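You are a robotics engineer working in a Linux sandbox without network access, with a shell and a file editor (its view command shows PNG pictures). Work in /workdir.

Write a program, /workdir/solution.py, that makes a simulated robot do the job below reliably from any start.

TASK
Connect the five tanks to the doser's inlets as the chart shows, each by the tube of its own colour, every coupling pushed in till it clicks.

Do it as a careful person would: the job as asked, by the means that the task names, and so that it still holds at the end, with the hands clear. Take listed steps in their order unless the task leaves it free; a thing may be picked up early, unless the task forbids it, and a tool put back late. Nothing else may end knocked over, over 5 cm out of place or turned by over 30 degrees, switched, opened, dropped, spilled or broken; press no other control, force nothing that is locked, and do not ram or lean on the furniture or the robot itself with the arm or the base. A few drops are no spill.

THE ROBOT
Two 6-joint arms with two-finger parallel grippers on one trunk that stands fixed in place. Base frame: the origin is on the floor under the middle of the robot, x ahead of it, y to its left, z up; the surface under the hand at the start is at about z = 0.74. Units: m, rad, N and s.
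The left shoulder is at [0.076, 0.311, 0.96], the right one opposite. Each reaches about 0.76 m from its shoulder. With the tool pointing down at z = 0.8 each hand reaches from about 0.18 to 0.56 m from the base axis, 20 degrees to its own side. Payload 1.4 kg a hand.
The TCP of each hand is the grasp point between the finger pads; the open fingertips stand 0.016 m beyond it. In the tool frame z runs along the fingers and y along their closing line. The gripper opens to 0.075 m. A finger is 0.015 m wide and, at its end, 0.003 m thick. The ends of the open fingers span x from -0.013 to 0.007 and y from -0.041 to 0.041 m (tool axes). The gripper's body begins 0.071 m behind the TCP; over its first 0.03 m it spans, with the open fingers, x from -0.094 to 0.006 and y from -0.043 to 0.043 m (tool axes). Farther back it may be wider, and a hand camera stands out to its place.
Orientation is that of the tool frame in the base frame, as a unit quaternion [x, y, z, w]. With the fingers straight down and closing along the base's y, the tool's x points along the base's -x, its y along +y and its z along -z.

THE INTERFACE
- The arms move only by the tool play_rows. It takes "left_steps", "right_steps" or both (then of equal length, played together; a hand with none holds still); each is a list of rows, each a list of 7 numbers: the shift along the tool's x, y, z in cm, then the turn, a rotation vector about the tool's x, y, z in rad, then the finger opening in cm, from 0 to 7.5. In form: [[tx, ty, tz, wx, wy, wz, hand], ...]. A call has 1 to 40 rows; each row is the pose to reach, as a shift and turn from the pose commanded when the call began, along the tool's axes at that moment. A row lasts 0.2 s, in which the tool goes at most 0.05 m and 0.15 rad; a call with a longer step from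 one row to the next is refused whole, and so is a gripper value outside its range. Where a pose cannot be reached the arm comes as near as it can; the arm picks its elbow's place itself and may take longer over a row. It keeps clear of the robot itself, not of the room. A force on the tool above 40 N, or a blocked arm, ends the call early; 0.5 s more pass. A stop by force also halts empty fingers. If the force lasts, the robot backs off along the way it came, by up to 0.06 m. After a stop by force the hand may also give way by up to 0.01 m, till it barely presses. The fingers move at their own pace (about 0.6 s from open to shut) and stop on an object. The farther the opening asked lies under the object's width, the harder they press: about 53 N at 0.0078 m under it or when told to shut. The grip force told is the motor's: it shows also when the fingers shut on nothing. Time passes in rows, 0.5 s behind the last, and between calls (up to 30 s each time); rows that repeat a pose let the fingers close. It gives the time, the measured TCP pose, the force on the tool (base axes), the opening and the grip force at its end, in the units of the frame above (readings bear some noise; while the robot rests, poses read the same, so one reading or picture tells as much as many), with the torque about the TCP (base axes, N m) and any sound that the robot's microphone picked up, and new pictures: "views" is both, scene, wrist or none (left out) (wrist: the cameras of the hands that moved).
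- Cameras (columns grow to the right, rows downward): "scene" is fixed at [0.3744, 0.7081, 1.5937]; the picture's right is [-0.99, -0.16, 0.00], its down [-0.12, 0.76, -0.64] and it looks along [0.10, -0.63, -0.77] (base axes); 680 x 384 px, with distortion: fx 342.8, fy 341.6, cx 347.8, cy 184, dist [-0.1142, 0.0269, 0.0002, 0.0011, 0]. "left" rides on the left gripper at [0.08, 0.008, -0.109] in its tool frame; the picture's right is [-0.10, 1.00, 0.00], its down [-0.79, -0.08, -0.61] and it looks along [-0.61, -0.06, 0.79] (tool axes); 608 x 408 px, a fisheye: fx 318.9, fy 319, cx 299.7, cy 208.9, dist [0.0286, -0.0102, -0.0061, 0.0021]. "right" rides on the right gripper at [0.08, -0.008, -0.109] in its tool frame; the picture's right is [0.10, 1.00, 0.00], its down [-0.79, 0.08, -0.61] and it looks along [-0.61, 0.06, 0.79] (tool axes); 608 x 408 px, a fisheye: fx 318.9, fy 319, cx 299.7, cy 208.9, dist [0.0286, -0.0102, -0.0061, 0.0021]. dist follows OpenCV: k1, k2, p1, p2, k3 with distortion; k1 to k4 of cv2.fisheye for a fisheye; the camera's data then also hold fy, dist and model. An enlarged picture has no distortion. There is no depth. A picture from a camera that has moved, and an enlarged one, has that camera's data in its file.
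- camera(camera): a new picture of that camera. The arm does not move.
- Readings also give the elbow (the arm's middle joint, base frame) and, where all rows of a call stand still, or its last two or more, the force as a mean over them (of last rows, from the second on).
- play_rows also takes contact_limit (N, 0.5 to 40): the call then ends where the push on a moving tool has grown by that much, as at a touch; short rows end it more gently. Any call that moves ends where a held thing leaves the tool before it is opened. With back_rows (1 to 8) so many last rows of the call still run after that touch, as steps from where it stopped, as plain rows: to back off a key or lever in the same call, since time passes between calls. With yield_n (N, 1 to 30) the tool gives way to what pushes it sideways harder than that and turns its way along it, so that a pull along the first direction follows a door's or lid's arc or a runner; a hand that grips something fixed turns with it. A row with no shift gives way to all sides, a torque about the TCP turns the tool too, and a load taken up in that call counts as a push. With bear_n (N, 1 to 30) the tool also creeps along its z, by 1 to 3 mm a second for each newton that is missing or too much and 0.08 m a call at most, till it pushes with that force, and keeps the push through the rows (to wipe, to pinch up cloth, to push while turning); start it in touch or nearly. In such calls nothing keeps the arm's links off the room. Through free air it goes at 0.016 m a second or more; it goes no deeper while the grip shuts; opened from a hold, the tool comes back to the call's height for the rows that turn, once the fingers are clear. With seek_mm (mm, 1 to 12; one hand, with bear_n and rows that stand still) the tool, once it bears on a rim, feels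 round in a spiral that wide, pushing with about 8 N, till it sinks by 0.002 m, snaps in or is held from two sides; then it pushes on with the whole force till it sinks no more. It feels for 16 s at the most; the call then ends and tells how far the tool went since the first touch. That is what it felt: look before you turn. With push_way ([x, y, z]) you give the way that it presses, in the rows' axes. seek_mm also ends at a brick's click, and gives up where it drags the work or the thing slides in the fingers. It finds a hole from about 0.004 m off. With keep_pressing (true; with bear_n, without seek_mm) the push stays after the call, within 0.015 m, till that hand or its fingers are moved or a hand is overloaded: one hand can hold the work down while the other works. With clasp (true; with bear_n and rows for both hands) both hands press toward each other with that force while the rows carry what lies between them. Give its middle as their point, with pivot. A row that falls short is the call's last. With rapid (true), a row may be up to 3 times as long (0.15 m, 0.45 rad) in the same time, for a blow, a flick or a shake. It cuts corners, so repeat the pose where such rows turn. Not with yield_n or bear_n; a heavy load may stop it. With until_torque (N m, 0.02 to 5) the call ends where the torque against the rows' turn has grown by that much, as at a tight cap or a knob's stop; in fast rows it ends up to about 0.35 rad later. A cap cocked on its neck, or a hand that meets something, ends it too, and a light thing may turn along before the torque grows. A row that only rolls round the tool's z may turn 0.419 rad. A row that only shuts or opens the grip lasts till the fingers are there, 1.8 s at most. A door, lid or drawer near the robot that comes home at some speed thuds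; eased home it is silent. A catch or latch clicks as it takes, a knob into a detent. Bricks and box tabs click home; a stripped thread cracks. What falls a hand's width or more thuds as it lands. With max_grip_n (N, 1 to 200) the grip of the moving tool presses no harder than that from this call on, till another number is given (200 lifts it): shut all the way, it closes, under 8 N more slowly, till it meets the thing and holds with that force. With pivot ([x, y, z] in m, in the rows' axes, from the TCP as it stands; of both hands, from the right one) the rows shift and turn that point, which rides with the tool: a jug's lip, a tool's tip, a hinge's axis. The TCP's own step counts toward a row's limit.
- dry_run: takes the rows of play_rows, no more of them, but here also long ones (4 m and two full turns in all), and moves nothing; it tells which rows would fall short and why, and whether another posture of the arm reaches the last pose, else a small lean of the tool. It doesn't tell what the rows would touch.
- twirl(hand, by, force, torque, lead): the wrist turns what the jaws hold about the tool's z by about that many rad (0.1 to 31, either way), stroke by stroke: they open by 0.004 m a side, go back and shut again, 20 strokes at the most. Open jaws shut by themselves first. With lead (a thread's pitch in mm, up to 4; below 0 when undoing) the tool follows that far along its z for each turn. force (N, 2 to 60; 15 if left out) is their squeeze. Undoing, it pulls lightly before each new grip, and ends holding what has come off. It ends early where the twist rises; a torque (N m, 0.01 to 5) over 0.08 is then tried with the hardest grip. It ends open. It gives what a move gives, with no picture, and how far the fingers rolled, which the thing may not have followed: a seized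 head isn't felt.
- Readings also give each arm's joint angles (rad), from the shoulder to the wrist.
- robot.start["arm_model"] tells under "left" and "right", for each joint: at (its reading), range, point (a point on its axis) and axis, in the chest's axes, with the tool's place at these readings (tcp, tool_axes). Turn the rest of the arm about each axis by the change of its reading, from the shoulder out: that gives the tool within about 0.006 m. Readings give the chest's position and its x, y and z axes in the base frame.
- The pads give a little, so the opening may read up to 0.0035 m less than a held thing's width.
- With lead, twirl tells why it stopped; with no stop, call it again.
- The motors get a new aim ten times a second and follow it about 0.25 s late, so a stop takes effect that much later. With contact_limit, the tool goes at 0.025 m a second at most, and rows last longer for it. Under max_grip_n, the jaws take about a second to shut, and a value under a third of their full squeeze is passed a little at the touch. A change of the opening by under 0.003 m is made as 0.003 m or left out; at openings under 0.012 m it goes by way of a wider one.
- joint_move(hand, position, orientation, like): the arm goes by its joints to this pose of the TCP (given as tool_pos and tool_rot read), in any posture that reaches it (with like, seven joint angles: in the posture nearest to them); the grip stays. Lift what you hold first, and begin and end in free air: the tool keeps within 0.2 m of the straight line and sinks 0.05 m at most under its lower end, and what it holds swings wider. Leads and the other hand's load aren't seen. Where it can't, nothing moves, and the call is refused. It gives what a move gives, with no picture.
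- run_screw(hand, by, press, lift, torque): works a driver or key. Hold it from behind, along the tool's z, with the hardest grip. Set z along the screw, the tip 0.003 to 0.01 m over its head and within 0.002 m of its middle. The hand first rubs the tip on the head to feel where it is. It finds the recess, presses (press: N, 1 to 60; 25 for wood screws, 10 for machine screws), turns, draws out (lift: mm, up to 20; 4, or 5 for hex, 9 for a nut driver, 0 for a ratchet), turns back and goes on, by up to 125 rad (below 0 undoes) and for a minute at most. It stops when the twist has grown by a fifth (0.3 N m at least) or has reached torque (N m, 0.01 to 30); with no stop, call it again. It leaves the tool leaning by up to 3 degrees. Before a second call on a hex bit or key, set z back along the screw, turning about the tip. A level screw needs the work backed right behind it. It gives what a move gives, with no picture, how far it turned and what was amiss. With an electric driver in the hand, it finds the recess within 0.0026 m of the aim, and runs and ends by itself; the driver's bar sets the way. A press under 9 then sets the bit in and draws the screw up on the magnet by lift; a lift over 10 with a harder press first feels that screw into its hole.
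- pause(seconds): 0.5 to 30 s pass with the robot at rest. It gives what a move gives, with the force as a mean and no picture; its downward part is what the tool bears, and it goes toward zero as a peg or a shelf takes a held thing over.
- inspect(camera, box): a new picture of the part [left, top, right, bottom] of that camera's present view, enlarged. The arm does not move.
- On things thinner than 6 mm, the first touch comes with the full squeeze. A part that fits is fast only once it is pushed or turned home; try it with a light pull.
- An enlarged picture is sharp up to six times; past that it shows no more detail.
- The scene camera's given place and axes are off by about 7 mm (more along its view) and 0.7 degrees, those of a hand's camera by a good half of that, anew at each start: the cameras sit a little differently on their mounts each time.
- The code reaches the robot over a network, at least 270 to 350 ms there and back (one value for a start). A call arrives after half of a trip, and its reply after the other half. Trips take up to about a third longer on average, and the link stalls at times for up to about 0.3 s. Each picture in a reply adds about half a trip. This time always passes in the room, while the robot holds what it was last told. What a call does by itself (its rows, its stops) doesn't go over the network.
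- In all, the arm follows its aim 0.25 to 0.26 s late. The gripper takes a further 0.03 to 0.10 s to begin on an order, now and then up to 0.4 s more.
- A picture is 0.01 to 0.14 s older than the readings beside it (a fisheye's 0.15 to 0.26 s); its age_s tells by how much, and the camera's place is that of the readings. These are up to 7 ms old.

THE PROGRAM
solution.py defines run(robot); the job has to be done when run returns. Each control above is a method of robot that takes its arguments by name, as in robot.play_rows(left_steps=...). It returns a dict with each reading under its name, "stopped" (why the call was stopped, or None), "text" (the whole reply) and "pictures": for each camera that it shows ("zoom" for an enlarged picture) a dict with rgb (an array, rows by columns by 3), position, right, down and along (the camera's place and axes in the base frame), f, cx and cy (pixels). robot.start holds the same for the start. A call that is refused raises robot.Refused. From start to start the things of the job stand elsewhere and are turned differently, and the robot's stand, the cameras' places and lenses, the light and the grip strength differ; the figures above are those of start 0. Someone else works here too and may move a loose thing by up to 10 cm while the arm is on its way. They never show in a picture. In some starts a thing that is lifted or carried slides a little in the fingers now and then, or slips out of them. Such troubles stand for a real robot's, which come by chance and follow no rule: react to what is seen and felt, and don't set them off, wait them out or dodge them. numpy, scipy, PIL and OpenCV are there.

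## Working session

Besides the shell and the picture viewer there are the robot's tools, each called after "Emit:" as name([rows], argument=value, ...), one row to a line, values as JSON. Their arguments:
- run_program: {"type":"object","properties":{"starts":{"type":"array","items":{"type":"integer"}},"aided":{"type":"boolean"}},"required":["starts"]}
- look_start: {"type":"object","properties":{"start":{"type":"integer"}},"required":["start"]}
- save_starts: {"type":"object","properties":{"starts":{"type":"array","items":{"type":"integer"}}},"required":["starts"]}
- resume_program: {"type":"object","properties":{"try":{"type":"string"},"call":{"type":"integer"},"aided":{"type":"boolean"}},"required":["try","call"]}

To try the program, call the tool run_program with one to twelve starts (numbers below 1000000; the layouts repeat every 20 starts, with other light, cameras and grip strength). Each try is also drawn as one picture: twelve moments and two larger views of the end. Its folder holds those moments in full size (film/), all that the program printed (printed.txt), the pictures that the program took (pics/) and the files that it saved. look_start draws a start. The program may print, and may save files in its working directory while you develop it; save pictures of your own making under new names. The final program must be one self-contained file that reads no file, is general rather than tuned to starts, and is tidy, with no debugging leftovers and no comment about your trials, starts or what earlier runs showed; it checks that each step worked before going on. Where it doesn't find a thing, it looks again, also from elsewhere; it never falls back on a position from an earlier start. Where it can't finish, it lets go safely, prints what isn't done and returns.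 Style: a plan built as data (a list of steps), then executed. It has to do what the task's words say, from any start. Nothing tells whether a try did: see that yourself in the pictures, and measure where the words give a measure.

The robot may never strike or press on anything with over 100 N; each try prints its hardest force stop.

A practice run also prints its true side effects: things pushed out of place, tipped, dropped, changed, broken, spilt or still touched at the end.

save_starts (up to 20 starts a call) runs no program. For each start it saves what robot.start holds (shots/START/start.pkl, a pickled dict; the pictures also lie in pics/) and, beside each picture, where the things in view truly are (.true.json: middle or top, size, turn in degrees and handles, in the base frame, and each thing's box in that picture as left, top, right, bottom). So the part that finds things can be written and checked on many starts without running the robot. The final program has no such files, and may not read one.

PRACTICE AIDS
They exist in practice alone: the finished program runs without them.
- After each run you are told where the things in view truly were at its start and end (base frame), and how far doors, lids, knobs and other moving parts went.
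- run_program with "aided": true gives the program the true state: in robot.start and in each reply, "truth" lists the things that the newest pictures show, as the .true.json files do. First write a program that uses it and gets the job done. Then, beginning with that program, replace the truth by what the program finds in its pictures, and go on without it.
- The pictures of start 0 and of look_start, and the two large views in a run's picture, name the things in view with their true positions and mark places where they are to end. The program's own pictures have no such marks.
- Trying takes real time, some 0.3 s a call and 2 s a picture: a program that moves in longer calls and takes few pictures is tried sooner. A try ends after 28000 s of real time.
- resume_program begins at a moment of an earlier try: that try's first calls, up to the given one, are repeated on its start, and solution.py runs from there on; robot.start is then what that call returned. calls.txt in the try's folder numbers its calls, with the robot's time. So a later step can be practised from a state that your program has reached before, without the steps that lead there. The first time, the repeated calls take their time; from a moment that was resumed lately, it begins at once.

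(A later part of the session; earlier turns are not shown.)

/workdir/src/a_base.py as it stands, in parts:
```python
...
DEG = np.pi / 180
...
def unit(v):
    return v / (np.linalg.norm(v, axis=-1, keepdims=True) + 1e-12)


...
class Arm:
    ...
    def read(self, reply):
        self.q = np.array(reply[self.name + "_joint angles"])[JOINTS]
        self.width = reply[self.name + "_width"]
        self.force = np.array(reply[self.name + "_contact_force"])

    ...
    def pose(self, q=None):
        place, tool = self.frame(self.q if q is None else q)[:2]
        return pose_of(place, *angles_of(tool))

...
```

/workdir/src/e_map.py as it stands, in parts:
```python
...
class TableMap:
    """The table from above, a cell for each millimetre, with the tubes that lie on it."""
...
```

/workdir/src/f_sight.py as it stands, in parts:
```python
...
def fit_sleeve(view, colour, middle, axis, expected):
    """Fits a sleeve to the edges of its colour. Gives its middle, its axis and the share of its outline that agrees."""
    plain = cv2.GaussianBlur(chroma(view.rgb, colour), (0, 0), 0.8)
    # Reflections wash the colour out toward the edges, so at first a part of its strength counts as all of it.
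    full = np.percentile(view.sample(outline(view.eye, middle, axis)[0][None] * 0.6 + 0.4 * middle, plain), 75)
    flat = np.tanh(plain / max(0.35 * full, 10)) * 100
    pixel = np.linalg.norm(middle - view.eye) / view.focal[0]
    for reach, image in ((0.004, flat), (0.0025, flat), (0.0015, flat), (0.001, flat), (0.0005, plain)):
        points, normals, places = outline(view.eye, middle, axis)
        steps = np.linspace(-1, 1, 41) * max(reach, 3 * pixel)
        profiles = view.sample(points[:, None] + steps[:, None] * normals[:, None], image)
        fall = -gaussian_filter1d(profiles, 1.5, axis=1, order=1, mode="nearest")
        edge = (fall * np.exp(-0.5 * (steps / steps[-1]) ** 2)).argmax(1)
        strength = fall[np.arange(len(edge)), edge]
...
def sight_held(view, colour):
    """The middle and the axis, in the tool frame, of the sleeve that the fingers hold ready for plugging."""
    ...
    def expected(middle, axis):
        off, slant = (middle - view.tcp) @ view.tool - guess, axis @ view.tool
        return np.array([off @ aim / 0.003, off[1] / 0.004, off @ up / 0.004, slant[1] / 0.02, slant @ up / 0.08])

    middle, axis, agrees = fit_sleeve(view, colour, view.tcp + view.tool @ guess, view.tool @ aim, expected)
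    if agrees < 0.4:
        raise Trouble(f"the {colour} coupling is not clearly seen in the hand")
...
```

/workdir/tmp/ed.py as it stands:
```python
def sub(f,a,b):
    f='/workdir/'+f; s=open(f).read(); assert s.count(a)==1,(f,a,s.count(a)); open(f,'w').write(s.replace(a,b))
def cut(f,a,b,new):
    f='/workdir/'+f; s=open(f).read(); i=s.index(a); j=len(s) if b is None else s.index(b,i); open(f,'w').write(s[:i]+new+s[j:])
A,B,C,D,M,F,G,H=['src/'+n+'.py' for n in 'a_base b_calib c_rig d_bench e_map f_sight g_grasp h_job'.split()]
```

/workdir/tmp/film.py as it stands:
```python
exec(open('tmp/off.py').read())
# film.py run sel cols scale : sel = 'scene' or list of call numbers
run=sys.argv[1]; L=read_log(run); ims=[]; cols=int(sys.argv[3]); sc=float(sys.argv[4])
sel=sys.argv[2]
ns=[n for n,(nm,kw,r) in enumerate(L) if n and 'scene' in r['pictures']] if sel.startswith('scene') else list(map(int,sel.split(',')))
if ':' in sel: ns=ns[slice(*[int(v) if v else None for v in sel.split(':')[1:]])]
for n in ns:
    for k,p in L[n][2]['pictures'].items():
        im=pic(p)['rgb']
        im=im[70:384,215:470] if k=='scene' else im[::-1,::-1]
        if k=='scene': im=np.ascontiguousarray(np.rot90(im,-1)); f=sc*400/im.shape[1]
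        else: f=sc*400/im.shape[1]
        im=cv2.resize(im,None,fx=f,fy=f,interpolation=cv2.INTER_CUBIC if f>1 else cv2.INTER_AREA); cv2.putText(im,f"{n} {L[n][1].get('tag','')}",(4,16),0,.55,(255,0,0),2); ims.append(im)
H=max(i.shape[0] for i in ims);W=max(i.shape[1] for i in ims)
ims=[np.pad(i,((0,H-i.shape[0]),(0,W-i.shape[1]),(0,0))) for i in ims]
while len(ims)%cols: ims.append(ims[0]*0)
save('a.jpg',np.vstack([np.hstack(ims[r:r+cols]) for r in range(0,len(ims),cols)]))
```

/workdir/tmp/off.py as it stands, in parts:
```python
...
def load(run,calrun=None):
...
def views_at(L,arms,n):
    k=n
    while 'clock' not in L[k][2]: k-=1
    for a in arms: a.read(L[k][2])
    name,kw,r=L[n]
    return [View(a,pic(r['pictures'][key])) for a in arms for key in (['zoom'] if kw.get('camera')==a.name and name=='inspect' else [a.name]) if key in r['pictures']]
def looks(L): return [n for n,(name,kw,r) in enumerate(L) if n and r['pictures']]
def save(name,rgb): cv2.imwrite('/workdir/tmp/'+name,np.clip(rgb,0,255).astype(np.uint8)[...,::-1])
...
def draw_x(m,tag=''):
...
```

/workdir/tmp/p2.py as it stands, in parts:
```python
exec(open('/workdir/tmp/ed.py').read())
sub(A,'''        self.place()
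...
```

Emit:
run_program(starts=[1,7,15,14], aided=true)

```text
start 1: the program ran to its end; ended at 212 s after 125 calls; force stops 0; side effects: blue feed a is still touched; blue feed b is still touched; picture: runs/024_start1/film.png
truly, at the start (base frame, m): green tube middle [0.412, 0.091, 0.75]; green coupling middle [0.446, 0.379, 0.747], turned -174.0 degrees; green coupling middle [0.337, -0.192, 0.747], turned 162.0 degrees; yellow tube middle [0.387, 0.153, 0.744]; yellow coupling middle [0.38, 0.441, 0.752], turned -11.0 degrees; yellow coupling middle [0.406, -0.138, 0.747], turned 0.0 degrees; blue tube middle [0.275, 0.147, 0.743]; blue coupling middle [0.276, 0.441, 0.747], turned 0.0 degrees; blue coupling middle [0.274, -0.146, 0.747], turned 0.0 degrees; red tube middle [0.409, 0.236, 0.744]; red coupling middle [0.431, 0.528, 0.748], turned -10.0 degrees; red coupling middle [0.418, -0.057, 0.747], turned 5.0 degrees; purple tube middle [0.388, 0.318, 0.744]; purple coupling middle [0.373, 0.61, 0.748], turned 1.0 degrees; purple coupling middle [0.436, 0.032, 0.748], turned 20.0 degrees; filter column middle [0.338, -0.629, 0.782], turned -180.0 degrees
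truly, at the end (base frame, m): green tube middle [0.412, 0.091, 0.749]; green coupling middle [0.446, 0.379, 0.747], turned -175.0 degrees; green coupling middle [0.337, -0.192, 0.748], turned 162.0 degrees; yellow tube middle [0.4, 0.188, 0.745]; yellow coupling middle [0.389, 0.479, 0.748], turned 8.0 degrees; yellow coupling middle [0.406, -0.105, 0.748], turned 0.0 degrees; blue tube middle [0.241, -0.072, 0.878]; blue coupling middle [0.226, 0.183, 0.91], turned -57.0 degrees; blue coupling middle [0.339, -0.342, 0.897], turned 13.0 degrees; red tube middle [0.41, 0.236, 0.743]; red coupling middle [0.429, 0.528, 0.748], turned -7.0 degrees; red coupling middle [0.416, -0.057, 0.748], turned 5.0 degrees; purple tube middle [0.388, 0.318, 0.744]; purple coupling middle [0.373, 0.61, 0.748], turned 2.0 degrees; purple coupling middle [0.436, 0.032, 0.748], turned 20.0 degrees
0 sy sb b [124 regrasp: the left hand cannot carry its end to [0.2 0.2 0.8]]

start 7: the program ran to its end; ended at 362 s after 176 calls; force stops 1, the hardest at 41 N; side effects: purple feed b is still touched; picture: runs/024_start7/film.png
truly, at the start (base frame, m): green tube middle [0.375, -0.032, 0.744]; green coupling middle [0.425, 0.256, 0.747], turned -13.0 degrees; green coupling middle [0.339, -0.323, 0.747], turned -8.0 degrees; yellow tube middle [0.436, 0.035, 0.743]; yellow coupling middle [0.446, 0.328, 0.747], turned -2.0 degrees; yellow coupling middle [0.429, -0.257, 0.747], turned -1.0 degrees; blue tube middle [0.266, 0.025, 0.743]; blue coupling middle [0.259, 0.318, 0.747], turned 1.0 degrees; blue coupling middle [0.272, -0.268, 0.747], turned 1.0 degrees; red tube middle [0.4, 0.169, 0.744]; red coupling middle [0.46, 0.456, 0.747], turned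 -11.0 degrees; red coupling middle [0.337, -0.117, 0.747], turned -17.0 degrees; purple tube middle [0.322, 0.07, 0.743]; purple coupling middle [0.34, 0.363, 0.747], turned -3.0 degrees; purple coupling middle [0.306, -0.222, 0.747], turned -3.0 degrees
truly, at the end (base frame, m): green tube middle [0.361, -0.016, 0.745]; green coupling middle [0.428, 0.27, 0.748], turned 162.0 degrees; green coupling middle [0.319, -0.306, 0.748], turned 172.0 degrees; yellow tube middle [0.436, 0.035, 0.743]; yellow coupling middle [0.445, 0.328, 0.748], turned -2.0 degrees; yellow coupling middle [0.428, -0.257, 0.747], turned -1.0 degrees; blue tube middle [0.261, 0.024, 0.743]; blue coupling middle [0.259, 0.317, 0.748], turned -1.0 degrees; blue coupling middle [0.272, -0.268, 0.748], turned 1.0 degrees; red tube middle [0.4, 0.087, 0.743]; red coupling middle [0.435, 0.377, 0.748], turned -12.0 degrees; red coupling middle [0.385, -0.205, 0.748], turned -1.0 degrees; purple tube middle [0.3, 0.001, 0.763]; purple coupling middle [0.444, 0.111, 0.79], turned -90.0 degrees; purple coupling middle [0.439, -0.115, 0.792], turned 89.0 degrees
0 sr sg p P [175 plug: the purple coupling did not click into the doser]

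start 15: the program ran to its end; ended at 590 s after 338 calls; force stops 0; side effects: red feed a is still touched; picture: runs/024_start15/film.png
truly, at the start (base frame, m): green tube middle [0.416, 0.171, 0.745]; green coupling middle [0.389, 0.462, 0.747], turned 9.0 degrees; green coupling middle [0.403, -0.12, 0.748], turned -7.0 degrees; yellow tube middle [0.402, 0.063, 0.747]; yellow coupling middle [0.423, 0.353, 0.747], turned 1.0 degrees; yellow coupling middle [0.337, -0.22, 0.747], turned -17.0 degrees; blue tube middle [0.319, 0.147, 0.743]; blue coupling middle [0.323, 0.44, 0.747], turned -1.0 degrees; blue coupling middle [0.314, -0.146, 0.747], turned -1.0 degrees; red tube middle [0.441, 0.232, 0.743]; red coupling middle [0.458, 0.524, 0.747], turned -4.0 degrees; red coupling middle [0.421, -0.06, 0.747], turned -3.0 degrees; purple tube middle [0.362, 0.254, 0.743]; purple coupling middle [0.359, 0.547, 0.747], turned 1.0 degrees; purple coupling middle [0.361, -0.04, 0.747], turned -2.0 degrees; filter column middle [0.388, -0.629, 0.782], turned -180.0 degrees
truly, at the end (base frame, m): green tube middle [0.381, 0.196, 0.744]; green coupling middle [0.394, 0.487, 0.748], turned 2.0 degrees; green coupling middle [0.4, -0.094, 0.748], turned 12.0 degrees; yellow tube middle [0.386, 0.08, 0.743]; yellow coupling middle [0.386, 0.37, 0.748], turned -9.0 degrees; yellow coupling middle [0.415, -0.211, 0.748], turned 0.0 degrees; blue tube middle [0.374, 0.175, 0.765]; blue coupling middle [0.494, 0.365, 0.79], turned -90.0 degrees; blue coupling middle [0.494, -0.015, 0.79], turned 90.0 degrees; red tube middle [0.298, -0.075, 0.768]; red coupling middle [0.303, 0.18, 0.84], turned -38.0 degrees; red coupling middle [0.381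, -0.347, 0.748], turned 14.0 degrees; purple tube middle [0.353, 0.15, 0.759]; purple coupling middle [0.494, 0.261, 0.79], turned -90.0 degrees; purple coupling middle [0.494, 0.035, 0.79], turned 91.0 degrees; filter column middle [0.388, -0.629, 0.782], turned -180.0 degrees
2 sy sy sy sb p P P b P P r [337 regrasp: the red coupling is not where it was]

start 14: the program ran to its end; ended at 364 s after 181 calls; force stops 0; side effects: purple feed a is still touched; purple feed b is still touched; picture: runs/024_start14/film.png
truly, at the start (base frame, m): green tube middle [0.429, -0.082, 0.744]; green coupling middle [0.487, 0.205, 0.748], turned -15.0 degrees; green coupling middle [0.381, -0.371, 0.748], turned -9.0 degrees; yellow tube middle [0.479, 0.057, 0.743]; yellow coupling middle [0.473, 0.35, 0.747], turned 3.0 degrees; yellow coupling middle [0.482, -0.236, 0.747], turned 1.0 degrees; blue tube middle [0.379, -0.001, 0.744]; blue coupling middle [0.406, 0.289, 0.747], turned -1.0 degrees; blue coupling middle [0.358, -0.292, 0.747], turned 6.0 degrees; red tube middle [0.397, 0.06, 0.743]; red coupling middle [0.392, 0.353, 0.747], turned 0.0 degrees; red coupling middle [0.415, -0.233, 0.748], turned 4.0 degrees; purple tube middle [0.46, 0.142, 0.743]; purple coupling middle [0.458, 0.435, 0.747], turned 0.0 degrees; purple coupling middle [0.464, -0.151, 0.747], turned 1.0 degrees
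truly, at the end (base frame, m): green tube middle [0.406, 0.06, 0.745]; green coupling middle [0.414, 0.352, 0.748], turned -1.0 degrees; green coupling middle [0.398, -0.233, 0.747], turned -3.0 degrees; yellow tube middle [0.484, 0.074, 0.743]; yellow coupling middle [0.492, 0.367, 0.747], turned 1.0 degrees; yellow coupling middle [0.482, -0.22, 0.748], turned 0.0 degrees; blue tube middle [0.375, -0.001, 0.744]; blue coupling middle [0.38, 0.289, 0.748], turned 6.0 degrees; blue coupling middle [0.357, -0.292, 0.748], turned 4.0 degrees; red tube middle [0.384, 0.055, 0.743]; red coupling middle [0.372, 0.347, 0.748], turned -2.0 degrees; red coupling middle [0.376, -0.237, 0.748], turned -3.0 degrees; purple tube middle [0.323, 0.004, 0.754]; purple coupling middle [0.48, 0.113, 0.782], turned -90.0 degrees; purple coupling middle [0.446, -0.119, 0.787], turned 90.0 degrees
0 sg sg sr p [180 plug: the purple coupling did not click into the rack]
```

```bash
cd /workdir && for s in 7 14; do echo "--- $s"; awk '/== present/{f=1} f' runs/024_start$s/dev.txt | cut -c1-190; done
```

```text
--- 7
[123] == present
[127] == plug
[128] sight_held [-3.2  0.  12.1] tilt 47.2 yaw 0.0 at [390.9 116.  792.6] true ([393, 111, 791], -90.0, 88)
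[129] press 7 False aim [455.3 113.2 778.1] at [454.4 113.7 783.9] [-6.  -0.3  1.3]
[130] sight_held [-3.3 -0.1 12.4] tilt 47.2 yaw -0.1 at [429.7 113.4 783.9] true ([430, 107, 781], -90.0, 89)
[130] sight_hole [454.4 117.2 792.7]
[131] press 7 False aim [456.4 117.2 792.7] at [454.8 118.  797.9] [-8.1  0.5  0.7]
[132] press 7 False aim [456.4 116.6 789.1] at [455.6 117.9 794.3] [-5.7 -0.3 -1.2]
[133] press 7 False aim [456.4 116.1 787.9] at [457.3 117.2 792.7] [-5.4  1.7 -2.3]
[134] !! ['heard: snap']
[134] press 24 True aim [467.4 116.1 787.9] at [465.9 114.8 791.4] [-1.   0.6  0.8]
[135] press 20 False aim [467.4 116.1 787.9] at [465.6 113.9 791.8] [ 1.1  0.2 -0.1]
[138] == plug
[139] sight_held [-2.7  1.  11.7] tilt 45.4 yaw 0.7 at [ 395.4 -115.   787.7] true ([394, -117, 787], 88.0, 85)
[140] press 7 False aim [ 456.  -113.7  777.7] at [ 458.7 -114.5  778.2] [-8.2 -0.3  0.5]
[141] press 7 False aim [ 458.7 -113.7  777.7] at [ 458.4 -114.1  777. ] [-7.7 -0.6  0.5]
[142] sight_held [-3.9  1.  11.3] tilt 51.4 yaw 1.2 at [ 433.9 -114.2  777.8] true ([430, -116, 776], 88.0, 84)
[142] sight_hole [ 458.4 -113.5  790.9]
[143] press 7 False aim [ 460.4 -113.5  790.9] at [ 461.3 -112.8  791.8] [-4.6  0.7 -3.8]
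[144] press 24 False aim [ 471.4 -113.5  790.9] at [ 465.3 -111.7  790.3] [-9.1 -1.1  6.7]
[145] press 28 False aim [ 471.4 -113.5  790.9] at [ 465.  -112.   789.5] [-9.4 -1.2  6.5]
[146] !! ['stopped in row 11 (right hand): the arm was blocked; the commanded pose is now the measured one']
[146] press 32 False aim [ 471.4 -113.5  790.9] at [ 464.  -112.4  789.6] [ 0.5  0.5 -2.5]
[147] press 7 False aim [ 460.4 -114.   790.3] at [ 463.7 -112.7  793.2] [-10.5   0.3   0.4]
[148] press 24 False aim [ 471.4 -114.   790.3] at [ 465.1 -112.4  790.4] [-10.4  -0.1   6.4]
[149] !! ['stopped in row 10 (right hand): the arm was blocked; the commanded pose is now the measured one']
[149] press 28 False aim [ 471.4 -114.   790.3] at [ 465.  -112.1  791.6] [ 1.4  0.1 -4.7]
[150] !! ['stopped in row 12 (right hand): the arm was blocked; the commanded pose is now the measured one']
[150] press 32 False aim [ 471.4 -114.   790.3] at [ 464.7 -112.5  791.5] [ 1.4  1.8 -4.8]
[151] press 7 False aim [ 460.4 -114.5  788.7] at [ 463.1 -112.7  793.3] [-9.2  0.4  0.1]
[152] press 24 False aim [ 471.4 -114.6  788.7] at [ 465.6 -112.3  791.2] [-11.8  -0.9   8.2]
[153] !! ['stopped in row 10 (right hand): the arm was blocked; the commanded pose is now the measured one']
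[153] press 28 False aim [ 471.4 -114.6  788.7] at [ 465.  -111.7  791.8] [ 1.5 -0.2 -3.2]
[154] !! ['stopped in row 12 (right hand): the arm was blocked; the commanded pose is now the measured one']
[154] press 32 False aim [ 471.4 -114.6  788.7] at [ 464.5 -112.2  791.7] [-0.4  1.1 -4.1]
[155] press 7 False aim [ 460.4 -115.1  789.5] at [ 465.2 -113.   792.8] [-9.  -0.5  0.3]
[156] press 24 False aim [ 471.4 -115.1  789.5] at [ 465.2 -112.5  791. ] [-10.5  -2.2   8.4]
[157] !! ['stopped in row 11 (right hand): the arm was blocked; the commanded pose is now the measured one']
[157] press 28 False aim [ 471.4 -115.1  789.5] at [ 464.6 -111.4  792. ] [ 2.2  0.5 -5.1]
[158] !! ['stopped in row 12 (right hand): the arm was blocked; the commanded pose is now the measured one']
[158] press 32 False aim [ 471.4 -115.1  789.5] at [ 463.9 -112.1  790.9] [ 1.8  1.  -5.1]
[159] press 7 False aim [ 460.4 -115.5  785. ] at [ 466.5 -112.6  792.9] [-9.8 -1.2  1.8]
[160] press 24 False aim [ 471.4 -115.5  785. ] at [ 465.8 -112.2  790.8] [-15.6  -2.6  10.4]
[161] !! ['stopped in row 10 (right hand): the force on the tool passed its limit at 41 N (the readings are from after the stop); the commanded pose is now the measured one']
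[161] press 28 False aim [ 471.4 -115.5  785. ] at [ 465.4 -111.6  792.1] [-0.2  1.7 -3.7]
[162] !! ['stopped in row 11 (right hand): the arm was blocked; the commanded pose is now the measured one']
[162] press 32 False aim [ 471.4 -115.5  785. ] at [ 465.1 -112.7  791.2] [ 0.1  1.  -5. ]
[163] press 7 False aim [ 460.4 -113.6  784.3] at [ 466.6 -112.5  792.9] [-12.9  -1.    5.3]
[164] press 24 False aim [ 471.4 -113.6  784.3] at [ 465.  -112.6  789.9] [-15.1  -1.6  12.9]
[165] !! ['stopped in row 11 (right hand): the arm was blocked; the commanded pose is now the measured one']
[165] press 28 False aim [ 471.4 -113.6  784.3] at [ 465.7 -112.1  790.8] [ 1.4 -0.8 -2. ]
[166] !! ['stopped in row 12 (right hand): the arm was blocked; the commanded pose is now the measured one']
[166] press 32 False aim [ 471.4 -113.6  784.3] at [ 466.  -112.2  791. ] [ 1.2  0.2 -3.5]
[167] press 7 False aim [ 460.4 -117.5  782.9] at [ 466.5 -113.3  791.8] [-13.1  -0.2   5.3]
[168] press 24 False aim [ 471.4 -117.6  782.9] at [ 467.  -112.4  789.5] [-13.   -0.4   9.3]
[169] !! ['stopped in row 10 (right hand): the arm was blocked; the commanded pose is now the measured one']
[169] press 28 False aim [ 471.4 -117.6  782.9] at [ 466.2 -112.3  790.2] [ 0.1  0.9 -4. ]
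[170] !! ['stopped in row 11 (right hand): the arm was blocked; the commanded pose is now the measured one']
[170] press 32 False aim [ 471.4 -117.6  782.9] at [ 466.3 -112.1  790.2] [ 1.7  0.5 -3.3]
[171] press 7 False aim [ 460.4 -117.   787.3] at [ 459.  -118.8  782.6] [-9.1 -0.2  0.2]
[172] press 7 False aim [ 460.4 -113.2  786.6] at [ 465.2 -112.5  791.5] [-7.5 -0.1 -1. ]
[173] press 24 False aim [ 471.4 -113.3  786.6] at [ 466.2 -112.2  789.9] [-12.2  -0.9  10.1]
[174] !! ['stopped in row 11 (right hand): the arm was blocked; the commanded pose is now the measured one']
[174] press 28 False aim [ 471.4 -113.3  786.6] at [ 466.4 -112.7  790.5] [ 1.2  1.6 -3.4]
[175] !! ['stopped in row 11 (right hand): the arm was blocked; the commanded pose is now the measured one']
[175] press 32 False aim [ 471.4 -113.3  786.6] at [ 465.2 -111.9  789.8] [ 1.9  0.5 -4.8]
[175] END the purple coupling did not click into the doser
--- 14
[152] == present
[156] == plug
[157] sight_held [-4.7 -0.4 10.1] tilt 53.4 yaw -1.2 at [457.  108.9 794.5] true ([448, 106, 793], -90.0, 80)
[158] press 7 False aim [516.  110.3 777.8] at [515.6 112.3 777.3] [-9.5  0.5  0.7]
[159] sight_held [-4.7 -0.3 10.1] tilt 53.2 yaw -0.9 at [490.6 112.6 777.5] true ([480, 108, 775], -90.0, 85)
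[159] sight_hole [515.6 115.9 790.8]
[160] press 7 False aim [517.6 115.9 790.8] at [515.6 117.7 789.4] [-10.8   0.4   1. ]
[161] press 7 False aim [517.6 114.6 791.7] at [518.8 114.5 794.2] [-4.9  0.  -2.5]
[162] press 24 False aim [528.6 114.7 791.7] at [522.  113.9 791.5] [-13.8   2.2  10.3]
[163] press 28 False aim [528.6 114.7 791.7] at [522.9 113.8 792.3] [-11.3   1.    8.4]
[164] press 32 False aim [528.6 114.7 791.7] at [522.6 114.  791.9] [-9.   1.9  6.8]
[165] press 7 False aim [517.6 115.6 789.3] at [515.6 116.9 788. ] [-9.8 -0.3  2.2]
[166] press 7 False aim [517.6 114.9 793.7] at [518.3 114.5 793.3] [-6.1  0.5 -2.2]
[167] press 24 False aim [528.6 115.  793.7] at [521.8 114.5 791.6] [-8.1  0.3  5.8]
[168] press 28 False aim [528.6 115.  793.7] at [522.3 113.9 792.4] [-9.5  2.6  6.8]
[169] press 32 False aim [528.6 115.  793.7] at [522.3 113.6 791.7] [-10.1   0.7   6.3]
[170] press 7 False aim [517.6 115.9 788.7] at [515.6 117.6 787.5] [-10.3   1.2   1.5]
[171] press 7 False aim [517.6 117.2 791.7] at [516.1 119.1 790.5] [-9.7  0.4  1.9]
[172] press 7 False aim [517.6 111.7 791.9] at [518.8 114.  794. ] [-6.4  0.2 -1.4]
[173] press 24 False aim [528.6 111.8 791.9] at [522.2 113.2 791.4] [-11.3   1.6   9.1]
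[174] press 28 False aim [528.6 111.8 791.9] at [522.6 113.3 791.7] [-10.1   2.    8.6]
[175] press 32 False aim [528.6 111.8 791.9] at [523.8 113.  792. ] [-9.9  2.9  6.9]
[176] press 7 False aim [517.6 113.8 794.7] at [518.  114.6 794.4] [-4.7  0.2 -2.7]
[177] press 24 False aim [528.6 113.9 794.7] at [522.3 113.7 791.8] [-7.3  2.3  4.6]
[178] press 28 False aim [528.6 113.9 794.7] at [522.  113.5 791.1] [-10.1   1.9   7.2]
[179] press 32 False aim [528.6 113.9 794.7] at [522.9 114.1 791.5] [-11.8   2.5   8.7]
[180] press 7 False aim [517.6 114.7 785.6] at [515.4 117.3 783.2] [-7.9  1.1  0.1]
[180] END the purple coupling did not click into the rack
```

```bash
cd /workdir && cat > tmp/w11.py <<'E'
exec(open('tmp/off.py').read())
for run,ns,k in (('024_start7',list(range(127,136)),0),('024_start7',list(range(138,147)),1),('024_start14',range(156,166),0)):
    L,arms,bench=load(run); a=arms[k]; print(run,k,a.error[:6]/DEG)
    for n in ns:
        name,kw,r=L[n]
        if 'clock' not in r: continue
        a.read(r); t=[t for t in r.get('truth',[]) if t['name']=='purple coupling']
        t=min(t,key=lambda t:np.linalg.norm(t['centre']-a.pose()[:3])) if t else None
        print(n,a.pose()*np.r_[[1000]*3,[57.3]*3],a.width,r[a.name+'_finger_force'],t and (t['centre'],t['tilt'],t['yaw']))
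E
python tmp/w11.py; python tmp/film.py 024_start14 157,159 2 1.5; cp tmp/a.jpg tmp/b.jpg; python tmp/film.py 024_start7 139,142 2 1.5; python -c "
import cv2,numpy as np; cv2.imwrite('/workdir/tmp/a.jpg',np.vstack([cv2.imread('/workdir/tmp/b.jpg'),cv2.imread('/workdir/tmp/a.jpg')]))"
```

```text
024_start7 0 [-0.3  1.3  1.  -1.2  0.1  2.2]
129 [415.3 113.4 789.9   0.4  47.    0.2] 0.0134 56.3 ([0.43, 0.107, 0.781], 89, -90.0)
131 [415.5 117.8 804.    0.4  46.9   0.5] 0.0134 55.5 ([0.43, 0.112, 0.795], 89, -90.0)
132 [416.2 117.6 800.4   0.4  47.1   0.2] 0.0134 56.1 ([0.431, 0.112, 0.792], 90, -90.0)
133 [417.9 117.  798.7   0.5  47.1   0. ] 0.0134 56.0 ([0.433, 0.111, 0.79], 90, -90.0)
134 [426.6 114.9 797.6  -0.   46.8  -0.1] 0.0134 55.9 ([0.444, 0.111, 0.79], 89, -90.0)
135 [426.3 113.9 798.1   0.1  46.7   0.1] 0.0134 56.4 ([0.444, 0.111, 0.79], 89, -90.0)
024_start7 1 [-0.1  1.2 -0.1 -1.2 -2.1  0.6]
140 [ 420.4 -115.5  784.1   -0.5   46.     0.1] 0.0134 56.2 ([0.43, -0.117, 0.777], 84, 88.0)
141 [ 420.1 -115.1  783.2   -0.4   45.6   -0.1] 0.0134 55.8 ([0.43, -0.116, 0.776], 84, 88.0)
143 [ 422.6 -114.3  799.6   -0.1   45.7    0.5] 0.0134 56.0 ([0.433, -0.115, 0.793], 84, 88.0)
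144 [ 426.8 -113.8  798.7    0.8   44.9   -0.3] 0.0134 55.9 ([0.437, -0.115, 0.792], 84, 89.0)
145 [ 426.5 -114.   798.1    0.8   44.5   -0.6] 0.0134 55.7 ([0.437, -0.115, 0.792], 84, 89.0)
146 [ 425.8 -114.6  799.2    0.9   43.1    0.1] 0.0134 56.3 ([0.437, -0.115, 0.793], 82, 88.0)
024_start14 0 [-1.   2.1  0.2 -1.9 -1.5 -2.1]
158 [476.7 112.8 779.9   0.7  52.9   0.3] 0.0135 50.7 ([0.48, 0.108, 0.775], 85, -90.0)
160 [476.6 118.1 792.1   0.6  52.7   0.3] 0.0135 51.0 ([0.48, 0.114, 0.787], 85, -90.0)
161 [479.9 114.8 796.4   0.6  53.4  -0.1] 0.0135 51.2 ([0.483, 0.111, 0.792], 86, -90.0)
162 [483.2 114.7 794.4  -0.2  52.4   1. ] 0.0135 51.5 ([0.488, 0.111, 0.792], 85, -91.0)
163 [484.1 114.7 795.2  -0.2  52.4   0.8] 0.0135 50.5 ([0.488, 0.111, 0.792], 85, -91.0)
164 [483.8 114.9 794.9  -0.2  52.2   0.9] 0.0135 51.2 ([0.488, 0.111, 0.792], 85, -91.0)
165 [476.7 117.3 790.7   0.6  52.6   0.3] 0.0135 50.9 ([0.48, 0.113, 0.786], 85, -90.0)
```

View /workdir/tmp/a.jpg

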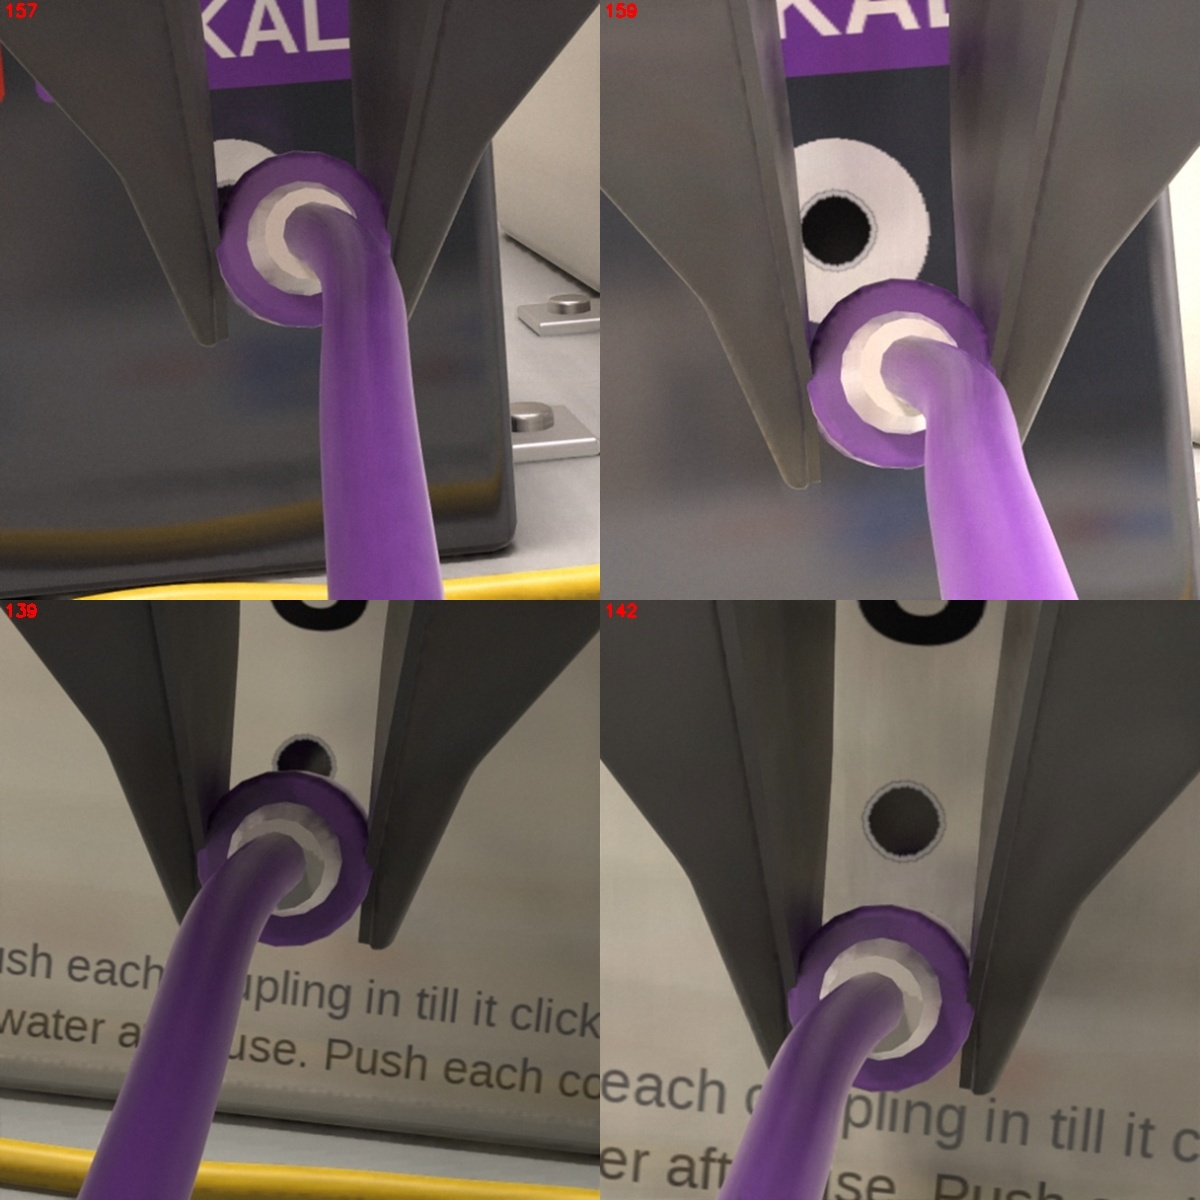

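```bash
cd /workdir && cat > tmp/w12.py <<'E'
exec(open('tmp/off.py').read())
for run,ns,k in (('024_start7',range(100,130),1),('024_start14',range(128,159),0)):
    L,arms,bench=load(run); a=arms[k]; print(run,k)
    for n in ns:
        name,kw,r=L[n]
        if 'clock' in r: a.read(r)
        t=[t for t in r.get('truth',[]) if t['name']=='purple coupling']
        t=min(t,key=lambda t:np.linalg.norm(t['centre']-a.pose()[:3])) if t else None
        if a.name+'_steps' in kw and a.pose()[4]>.5: print(n,a.pose()*np.r_[[1000]*3,[57.3]*3],a.width,a.force,t and (t['centre'],t['tilt'],t['yaw']))
E
python tmp/w12.py; grep -h "grip\|plan_\|sight_held" runs/024_start15/dev.txt | cut -c1-220
```

```text
024_start7 1
110 [ 333.  -375.   879.6  -89.9   47.1   -0.1] 0.0337 [-0.2  0.5 -0.6] ([0.33, -0.395, 0.749], 84, -3.0)
111 [ 332.4 -376.8  805.1  -90.    46.9   -0.1] 0.0337 [-0.2 -0.4  0. ] ([0.33, -0.395, 0.749], 84, -3.0)
113 [ 332.8 -380.7  806.   -92.2   47.     0. ] 0.0337 [-1.1  0.5 -0.7] ([0.33, -0.395, 0.749], 84, -3.0)
114 [ 332.6 -383.1  806.8  -92.8   47.    -0.1] 0.0337 [ 0.5  0.1 -0.5] ([0.33, -0.395, 0.749], 84, -3.0)
116 [ 331.3 -377.8  778.4  -92.    47.    -0.5] 0.0337 [-0.5 -0.3  0.8] ([0.33, -0.395, 0.749], 84, -3.0)
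117 [ 327.7 -379.   775.9  -92.    47.    -0.3] 0.0337 [ 0.8  0.4 -1.1] ([0.33, -0.395, 0.749], 84, -3.0)
118 [ 331.  -379.4  780.   -92.1   47.    -0.1] 0.0337 [ 0.2 -0.7 -0.6] ([0.33, -0.395, 0.749], 84, -3.0)
119 [ 329.1 -378.4  763.7  -91.9   47.    -0.3] 0.0337 [-0.6  0.4  0.9] ([0.33, -0.395, 0.749], 84, -3.0)
120 [ 328.4 -379.7  755.3  -91.7   47.    -1.1] 0.0338 [-0.1  2.9  5.9] ([0.33, -0.395, 0.749], 84, -3.0)
121 [ 329.2 -379.8  755.6  -91.6   47.2   -1. ] 0.0133 [-0.4  1.2  4.5] ([0.327, -0.395, 0.748], 85, -3.0)
122 [ 333.2 -378.6  778.6  -91.7   47.2   -0.2] 0.0133 [ 0.8  0.8 -0.6] ([0.332, -0.394, 0.771], 85, -4.0)
124 [ 332.2 -378.4  899.8  -91.4   47.2   -0.4] 0.0133 [-2.2 -0.8 -0.2] ([0.327, -0.395, 0.892], 85, -4.0)
125 [ 382.9 -113.   945.    -0.3   46.8   -0.5] 0.0134 [-0.7 -0.2 -0.4] ([0.392, -0.117, 0.938], 85, 87.0)
126 [ 382.3 -115.6  794.5   -0.3   46.7   -0.5] 0.0134 [-0.2 -0.4  1.2] ([0.395, -0.116, 0.789], 85, 88.0)
024_start14 0
128 [402.3 552.3 805.8  89.7  46.6   0.5] 0.0135 [ 2.4  0.4 -1.2] ([0.402, 0.561, 0.802], 78, -1.0)
129 [300.7 534.9 821.6  65.   46.8  10.4] 0.0135 [ 1.1  1.  -0.9] ([0.302, 0.545, 0.815], 79, -25.0)
130 [267.2 530.1 977.5  60.5  47.    0.2] 0.0135 [ 0.2  1.1 -0.6] ([0.265, 0.537, 0.97], 80, -30.0)
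132 [387.1 141.5 918.7  60.1  47.3   0.3] 0.0135 [-2.   1.4 -1.2] ([0.385, 0.151, 0.913], 79, -30.0)
133 [388.  140.8 846.9  60.1  46.9  -0.3] 0.0135 [0.  0.1 1.8] ([0.387, 0.148, 0.842], 79, -30.0)
153 [386.5 142.9 897.7  60.   47.    0.6] 0.0135 [ 0.1 -0.3 -1.4] ([0.384, 0.151, 0.891], 79, -30.0)
154 [443.3 110.  946.3   0.6  46.6   0.4] 0.0135 [-0.8 -0.5  0. ] ([0.442, 0.109, 0.94], 79, -89.0)
155 [443.4 109.2 798.2   0.6  47.2   0.2] 0.0135 [-0.4 -1.1 -0.2] ([0.448, 0.106, 0.793], 80, -90.0)
158 [476.7 112.8 779.9   0.7  52.9   0.3] 0.0135 [-9.5  0.5  0.7] ([0.48, 0.108, 0.775], 85, -90.0)
[25] plan_shift 60.7 ['yellow [ 330 -218] yaw -108 reach 0 F t0 l-0 o33 c0.4'] [ 332.9 -221.4] -106
[34] grip [('r', 0.0136, array([ 320. , -215.3,  754.7]), np.float64(-0.4))]
[52] plan_shift 70.6 ['yellow [416 309] yaw 89 reach 4  t0 l-10 o12 c7.1'] [371.3 379. ] 98
[64] grip [('l', 0.0033, array([418. , 309.3, 758.8]), np.float64(0.1))]
[82] plan_shift 50.3 ['yellow [ 341 -201] yaw -102 reach 0 F t0 l-0 o33 c0.4'] [ 402.  -207.6] -88
[91] grip [('r', 0.0134, array([ 329.7, -198.1,  754.5]), np.float64(-0.3))]
[109] plan_shift 3.1 ['blue [313 439] yaw 90 reach 0  t0 l-0 o33 c0.0'] [312.7 458.8] 88
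[120] grip [('l', 0.0136, array([306.2, 438. , 757. ]), np.float64(0.0))]
[138] plan_shift 1.8
[138] plan_connection ['purple [349 546] yaw 93 reach 0  t47 l0 o33 c-1.0', 'purple [350 -34] yaw -93 reach 0 F t0 l-0 o33 c0.4'] gy pgybr
[154] grip [('l', 0.0134, array([342.4, 537.1, 757.2]), np.float64(47.6)), ('r', 0.0136, array([346.5, -34.8, 754.6]), np.float64(-0.2))]
[176] grip [('r', 0.0134, array([ 376.4, -333.8,  752.8]), np.float64(47.5))]
[183] sight_held [-3.3  0.1 12.8] tilt 46.4 yaw -0.1 at [440.9 264.  792.5] true ([451, 259, 790], -90.0, 91)
[186] sight_held [-3.6  0.1 13.3] tilt 46.0 yaw -0.2 at [471.7 263.7 778.7] true ([480, 258, 775], -91.0, 90)
[193] sight_held [-2.3  0.5 11.6] tilt 47.8 yaw 0.6 at [441.6  36.  790.6] true ([447, 36, 791], 91.0, 90)
[195] sight_held [-2.3  0.5 11.8] tilt 47.8 yaw 0.5 at [476.5  34.7 779.5] true ([480, 37, 780], 91.0, 91)
[210] plan_shift 1.7
[210] plan_connection ['blue [315 456] yaw 81 reach 0  t47 l0 o33 c-1.0', 'blue [ 305 -124] yaw -89 reach 0 F t0 l-0 o33 c0.4'] gy gybr
[226] grip [('l', 0.0132, array([305.6, 447.7, 759.9]), np.float64(47.4)), ('r', 0.0136, array([ 301.4, -125.4,  756. ]), np.float64(-0.2))]
[250] grip [('r', 0.0132, array([ 368.1, -335.4,  753.4]), np.float64(47.1))]
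[257] sight_held [-3.8  0.2 13.9] tilt 46.8 yaw 0.2 at [441.3 367.8 792.3] true ([453, 366, 790], -90.0, 91)
[259] sight_held [-3.9  0.1 14.2] tilt 46.8 yaw 0.1 at [470.6 366.2 779.2] true ([480, 366, 776], -90.0, 91)
[266] sight_held [-1.5  0.5 12. ] tilt 47.4 yaw 0.1 at [437.9 -15.  790.8] true ([444, -16, 791], 90.0, 90)
[268] sight_held [-1.4  0.5 11.9] tilt 47.4 yaw 0.3 at [476.4 -15.1 780.1] true ([480, -14, 780], 90.0, 90)
[285] plan_shift 1.6
[285] plan_connection ['red [446 525] yaw 84 reach 0  t0 l-10 o33 c0.5', 'red [411 -57] yaw -91 reach 0 F t0 l-20 o22 c7.2'] gy gyr
[301] grip [('l', 0.0134, array([445.1, 525.1, 757.1]), np.float64(0.1)), ('r', 0.0119, array([405.7, -53.8, 762.2]), np.float64(-0.2))]
[325] grip [('l', 0.0132, array([369.9, 582.2, 756.6]), np.float64(47.7))]
```

```bash
cd /workdir && cat > tmp/held_set.py <<'E'
exec(open('tmp/off.py').read())
S=[]
for run in sorted(os.listdir('runs')):
    if run[:3]<'019' or not os.path.exists(f'runs/{run}/cal.pkl'): continue
    try: L,arms,bench=load(run)
    except Exception as e: print(run,e); continue
    if 'arm_model' not in L[0][2]: continue
    for n,(name,kw,r) in enumerate(L):
        if name!='inspect' or not r.get('truth'): continue
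        v=views_at(L,arms,n)[0]; a=v.arm; p=a.pose()
        if a.width<0.015 and p[4]>.7 and abs(p[3])<.2:
            t=min([t for t in r['truth'] if 'coupling' in t['name']],key=lambda t:np.linalg.norm(t['centre']-p[:3]))
            import copy; v.arm=copy.copy(a); v.arm.lens=v.arm.hidden=v.whole=None; v.raw=r['pictures']['zoom']['rgb']
            S.append((run,n,v,t['name'].split()[0],p[4]/DEG+90-t['tilt']))
pickle.dump(S,open('tmp/held.pkl','wb')); print(len(S))
E
python tmp/held_set.py
cat > tmp/held_test.py <<'E'
exec(open('tmp/off.py').read())
S=pickle.load(open('tmp/held.pkl','rb')); R={}
for run,n,v,c,t in S:
    v.raw=cv2.imdecode(v.raw,1)
    try: m,ax=sight_held(v,c); e=np.arctan2(ax[2],-ax[0])/DEG-t
    except Trouble as x: e=np.nan
    R.setdefault((run[1:3]+run[9:],v.arm.name[0]),[]).append(f'{c[0]}{e:+.0f}'+(f'({t:.0f})' if abs(t-47)>3 else ''))
for k,v in R.items(): print(*k,*v)
E
python tmp/held_test.py
```

```text
78
1910 l g+1 g-0 b+1 b+1 p+1 p+0
1910 r g+0 g-0 b+1 b+1 p+1 p+0
1912 l y+0 y+0 r+1 r-0 g+1 g+0
1912 r y+0 y-1 r+0 r-0 g+0 g-0
195 l y-0 y-1 r+0 r-1
195 r y+1 y+1
2110 l p+0 p-0 r+0 r+0 b+1 b+1 g+1 g+0
2110 r p+1 p-0 r+1 r+1 b+0 b-0 b+1 g+0 g+0 g-0
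215 l b+1 b+0 p-0 p-0 y+0 y-0 r+1 r+0
215 r b+1 b+1 p+0 p+1 y+0 y+0 r+1 r+1
2414 l p-4(57) p-5(58)
2415 l p+0 p-0 b+1 b+0
2415 r p+1 p+1 b+1 b+0
247 l p-0 p-1
247 r p-7(52) p-0(52)
```

```bash
cd /workdir && cp src/f_sight.py tmp/f_old.py && python - <<'E'
exec(open('/workdir/tmp/ed.py').read())
sub(F,'''slant[1] / 0.02, slant @ up / 0.08])

    middle, axis, agrees = fit_sleeve(view, colour, view.tcp + view.tool @ guess, view.tool @ aim, expected)
''','''slant[1] / 0.02, slant @ up / 0.15])

    middle, axis, agrees = max((fit_sleeve(view, colour, view.tcp + view.tool @ guess, view.tool @ unit(aim - droop * up), expected)
                                for droop in (0, 0.12, 0.24)), key=lambda fit: fit[2])
''')
E
python tmp/held_test.py | tail -8; python - <<'E'
exec(open('/workdir/tmp/ed.py').read())
sub(F,'''    flat = np.tanh(plain / max(0.35 * full, 10)) * 100''','''    flat = np.tanh(plain / max(0.25 * full, 5)) * 100''')
E
python tmp/held_test.py
```

```text
2110 r p+1 p+13 r+1 r+14 b+0 b+14 b+15 g+16 g+16 g+15
215 l b+1 b+12 p-0 p+11 y+0 y+11 r+1 r+0
215 r b+1 b+13 p+0 p+15 y+14 y+13 r+1 r+1
2414 l p+2(57) p-4(58)
2415 l p+0 p-0 b+14 b+1
2415 r p+1 p+11 b+11 b+9
247 l p-0 p-1
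247 r p+5(52) p+0(52)
1910 l g+1 g-0 b+1 b+12 p+1 p+0
1910 r g+0 g-0 b+14 b+14 p+1 p+0
1912 l y+14 y+0 r+1 r+14 g+1 g+13
1912 r y+0 y-1 r+12 r+11 g+0 g-0
195 l y-0 y+12 r+0 r+11
195 r y+1 y+1
2110 l p+1 p-0 r+13 r+0 b+1 b+10 g+1 g+0
2110 r p+1 p+14 r+1 r+14 b+1 b+14 b+15 g+0 g+0 g-0
215 l b+12 b+0 p-0 p-0 y+0 y+11 r+1 r+0
215 r b+1 b+13 p+0 p+15 y+0 y+13 r+1 r+13
2414 l p+2(57) p-4(58)
2415 l p+0 p-0 b+1 b+1
2415 r p+1 p+10 b+11 b+9
247 l p-0 p-1
247 r p+6(52) p+0(52)
```

```bash
cd /workdir && cp tmp/f_old.py src/f_sight.py; tail -12 runs/024_start15/dev.txt | cut -c1-200; python tmp/film.py 024_start15 294,297,337 3 1.1; cp tmp/a.jpg tmp/b.jpg; cat > tmp/maps.py <<'E'
exec(open('tmp/off.py').read())
# maps.py run [a:b] scale
import zlib,types
run=sys.argv[1]; L,arms,bench=load(run); ims=[]
ns=sorted(int(os.path.basename(f)[5:-2]) for f in glob.glob(f'runs/{run}/state*.z'))
if len(sys.argv)>2: ns=ns[slice(*[int(v) if v else None for v in sys.argv[2].split(':')])]
class U(pickle.Unpickler):
    def find_class(s,m,n): return globals()[n] if n in globals() and isinstance(globals()[n],type) else super().find_class(m,n)
import io
def state(run,n): return U(io.BytesIO(zlib.decompress(open(f'runs/{run}/state{n}.z','rb').read()))).load()[0]
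for n in ns:
    job=state(run,n); ks=[k for k in looks(L) if n-8<k<=n and L[k][0]!='camera']
    m=TableMap(job.bench,[v for k in ks for v in views_at(L,arms,k)]); ims.append(draw_x(m,str(n)))
if len(ims)%2: ims.append(ims[0]*0)
h=len(ims)//2; sc=float(sys.argv[3]) if len(sys.argv)>3 else .75
save('a.jpg',cv2.resize(np.hstack([np.vstack(ims[:h]),np.vstack(ims[h:])]),None,fx=sc,fy=sc,interpolation=cv2.INTER_AREA))
E
python tmp/maps.py 024_start15
```

```text
[294] sight_sleeve r [410.7 -53.5 745.6] -93 true ([421, -61, 748], -3.0, 90)
[301] grip [('l', 0.0134, array([445.1, 525.1, 757.1]), np.float64(0.1)), ('r', 0.0119, array([405.7, -53.8, 762.2]), np.float64(-0.2))]
[303] == lift
[307] == regrasp
[307] resting_place red [376 562] yaw 90 reach 0  t47 l0 o34 c0.0
[317] sight_sleeve l [374.1 591.9 749.2] 80 true ([389, 588, 748], -10.0, 90)
[321] sight_sleeve l [373.7 590.5 750.9] 80 true ([389, 588, 748], -10.0, 90)
[325] grip [('l', 0.0132, array([369.9, 582.2, 756.6]), np.float64(47.7))]
[327] == regrasp
[327] resting_place red [ 376 -337] yaw -78 reach 0  t47 l0 o34 c0.0
[337] sight_sleeve TROUBLE the red coupling is not where it was
[337] END the red coupling is not where it was
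```

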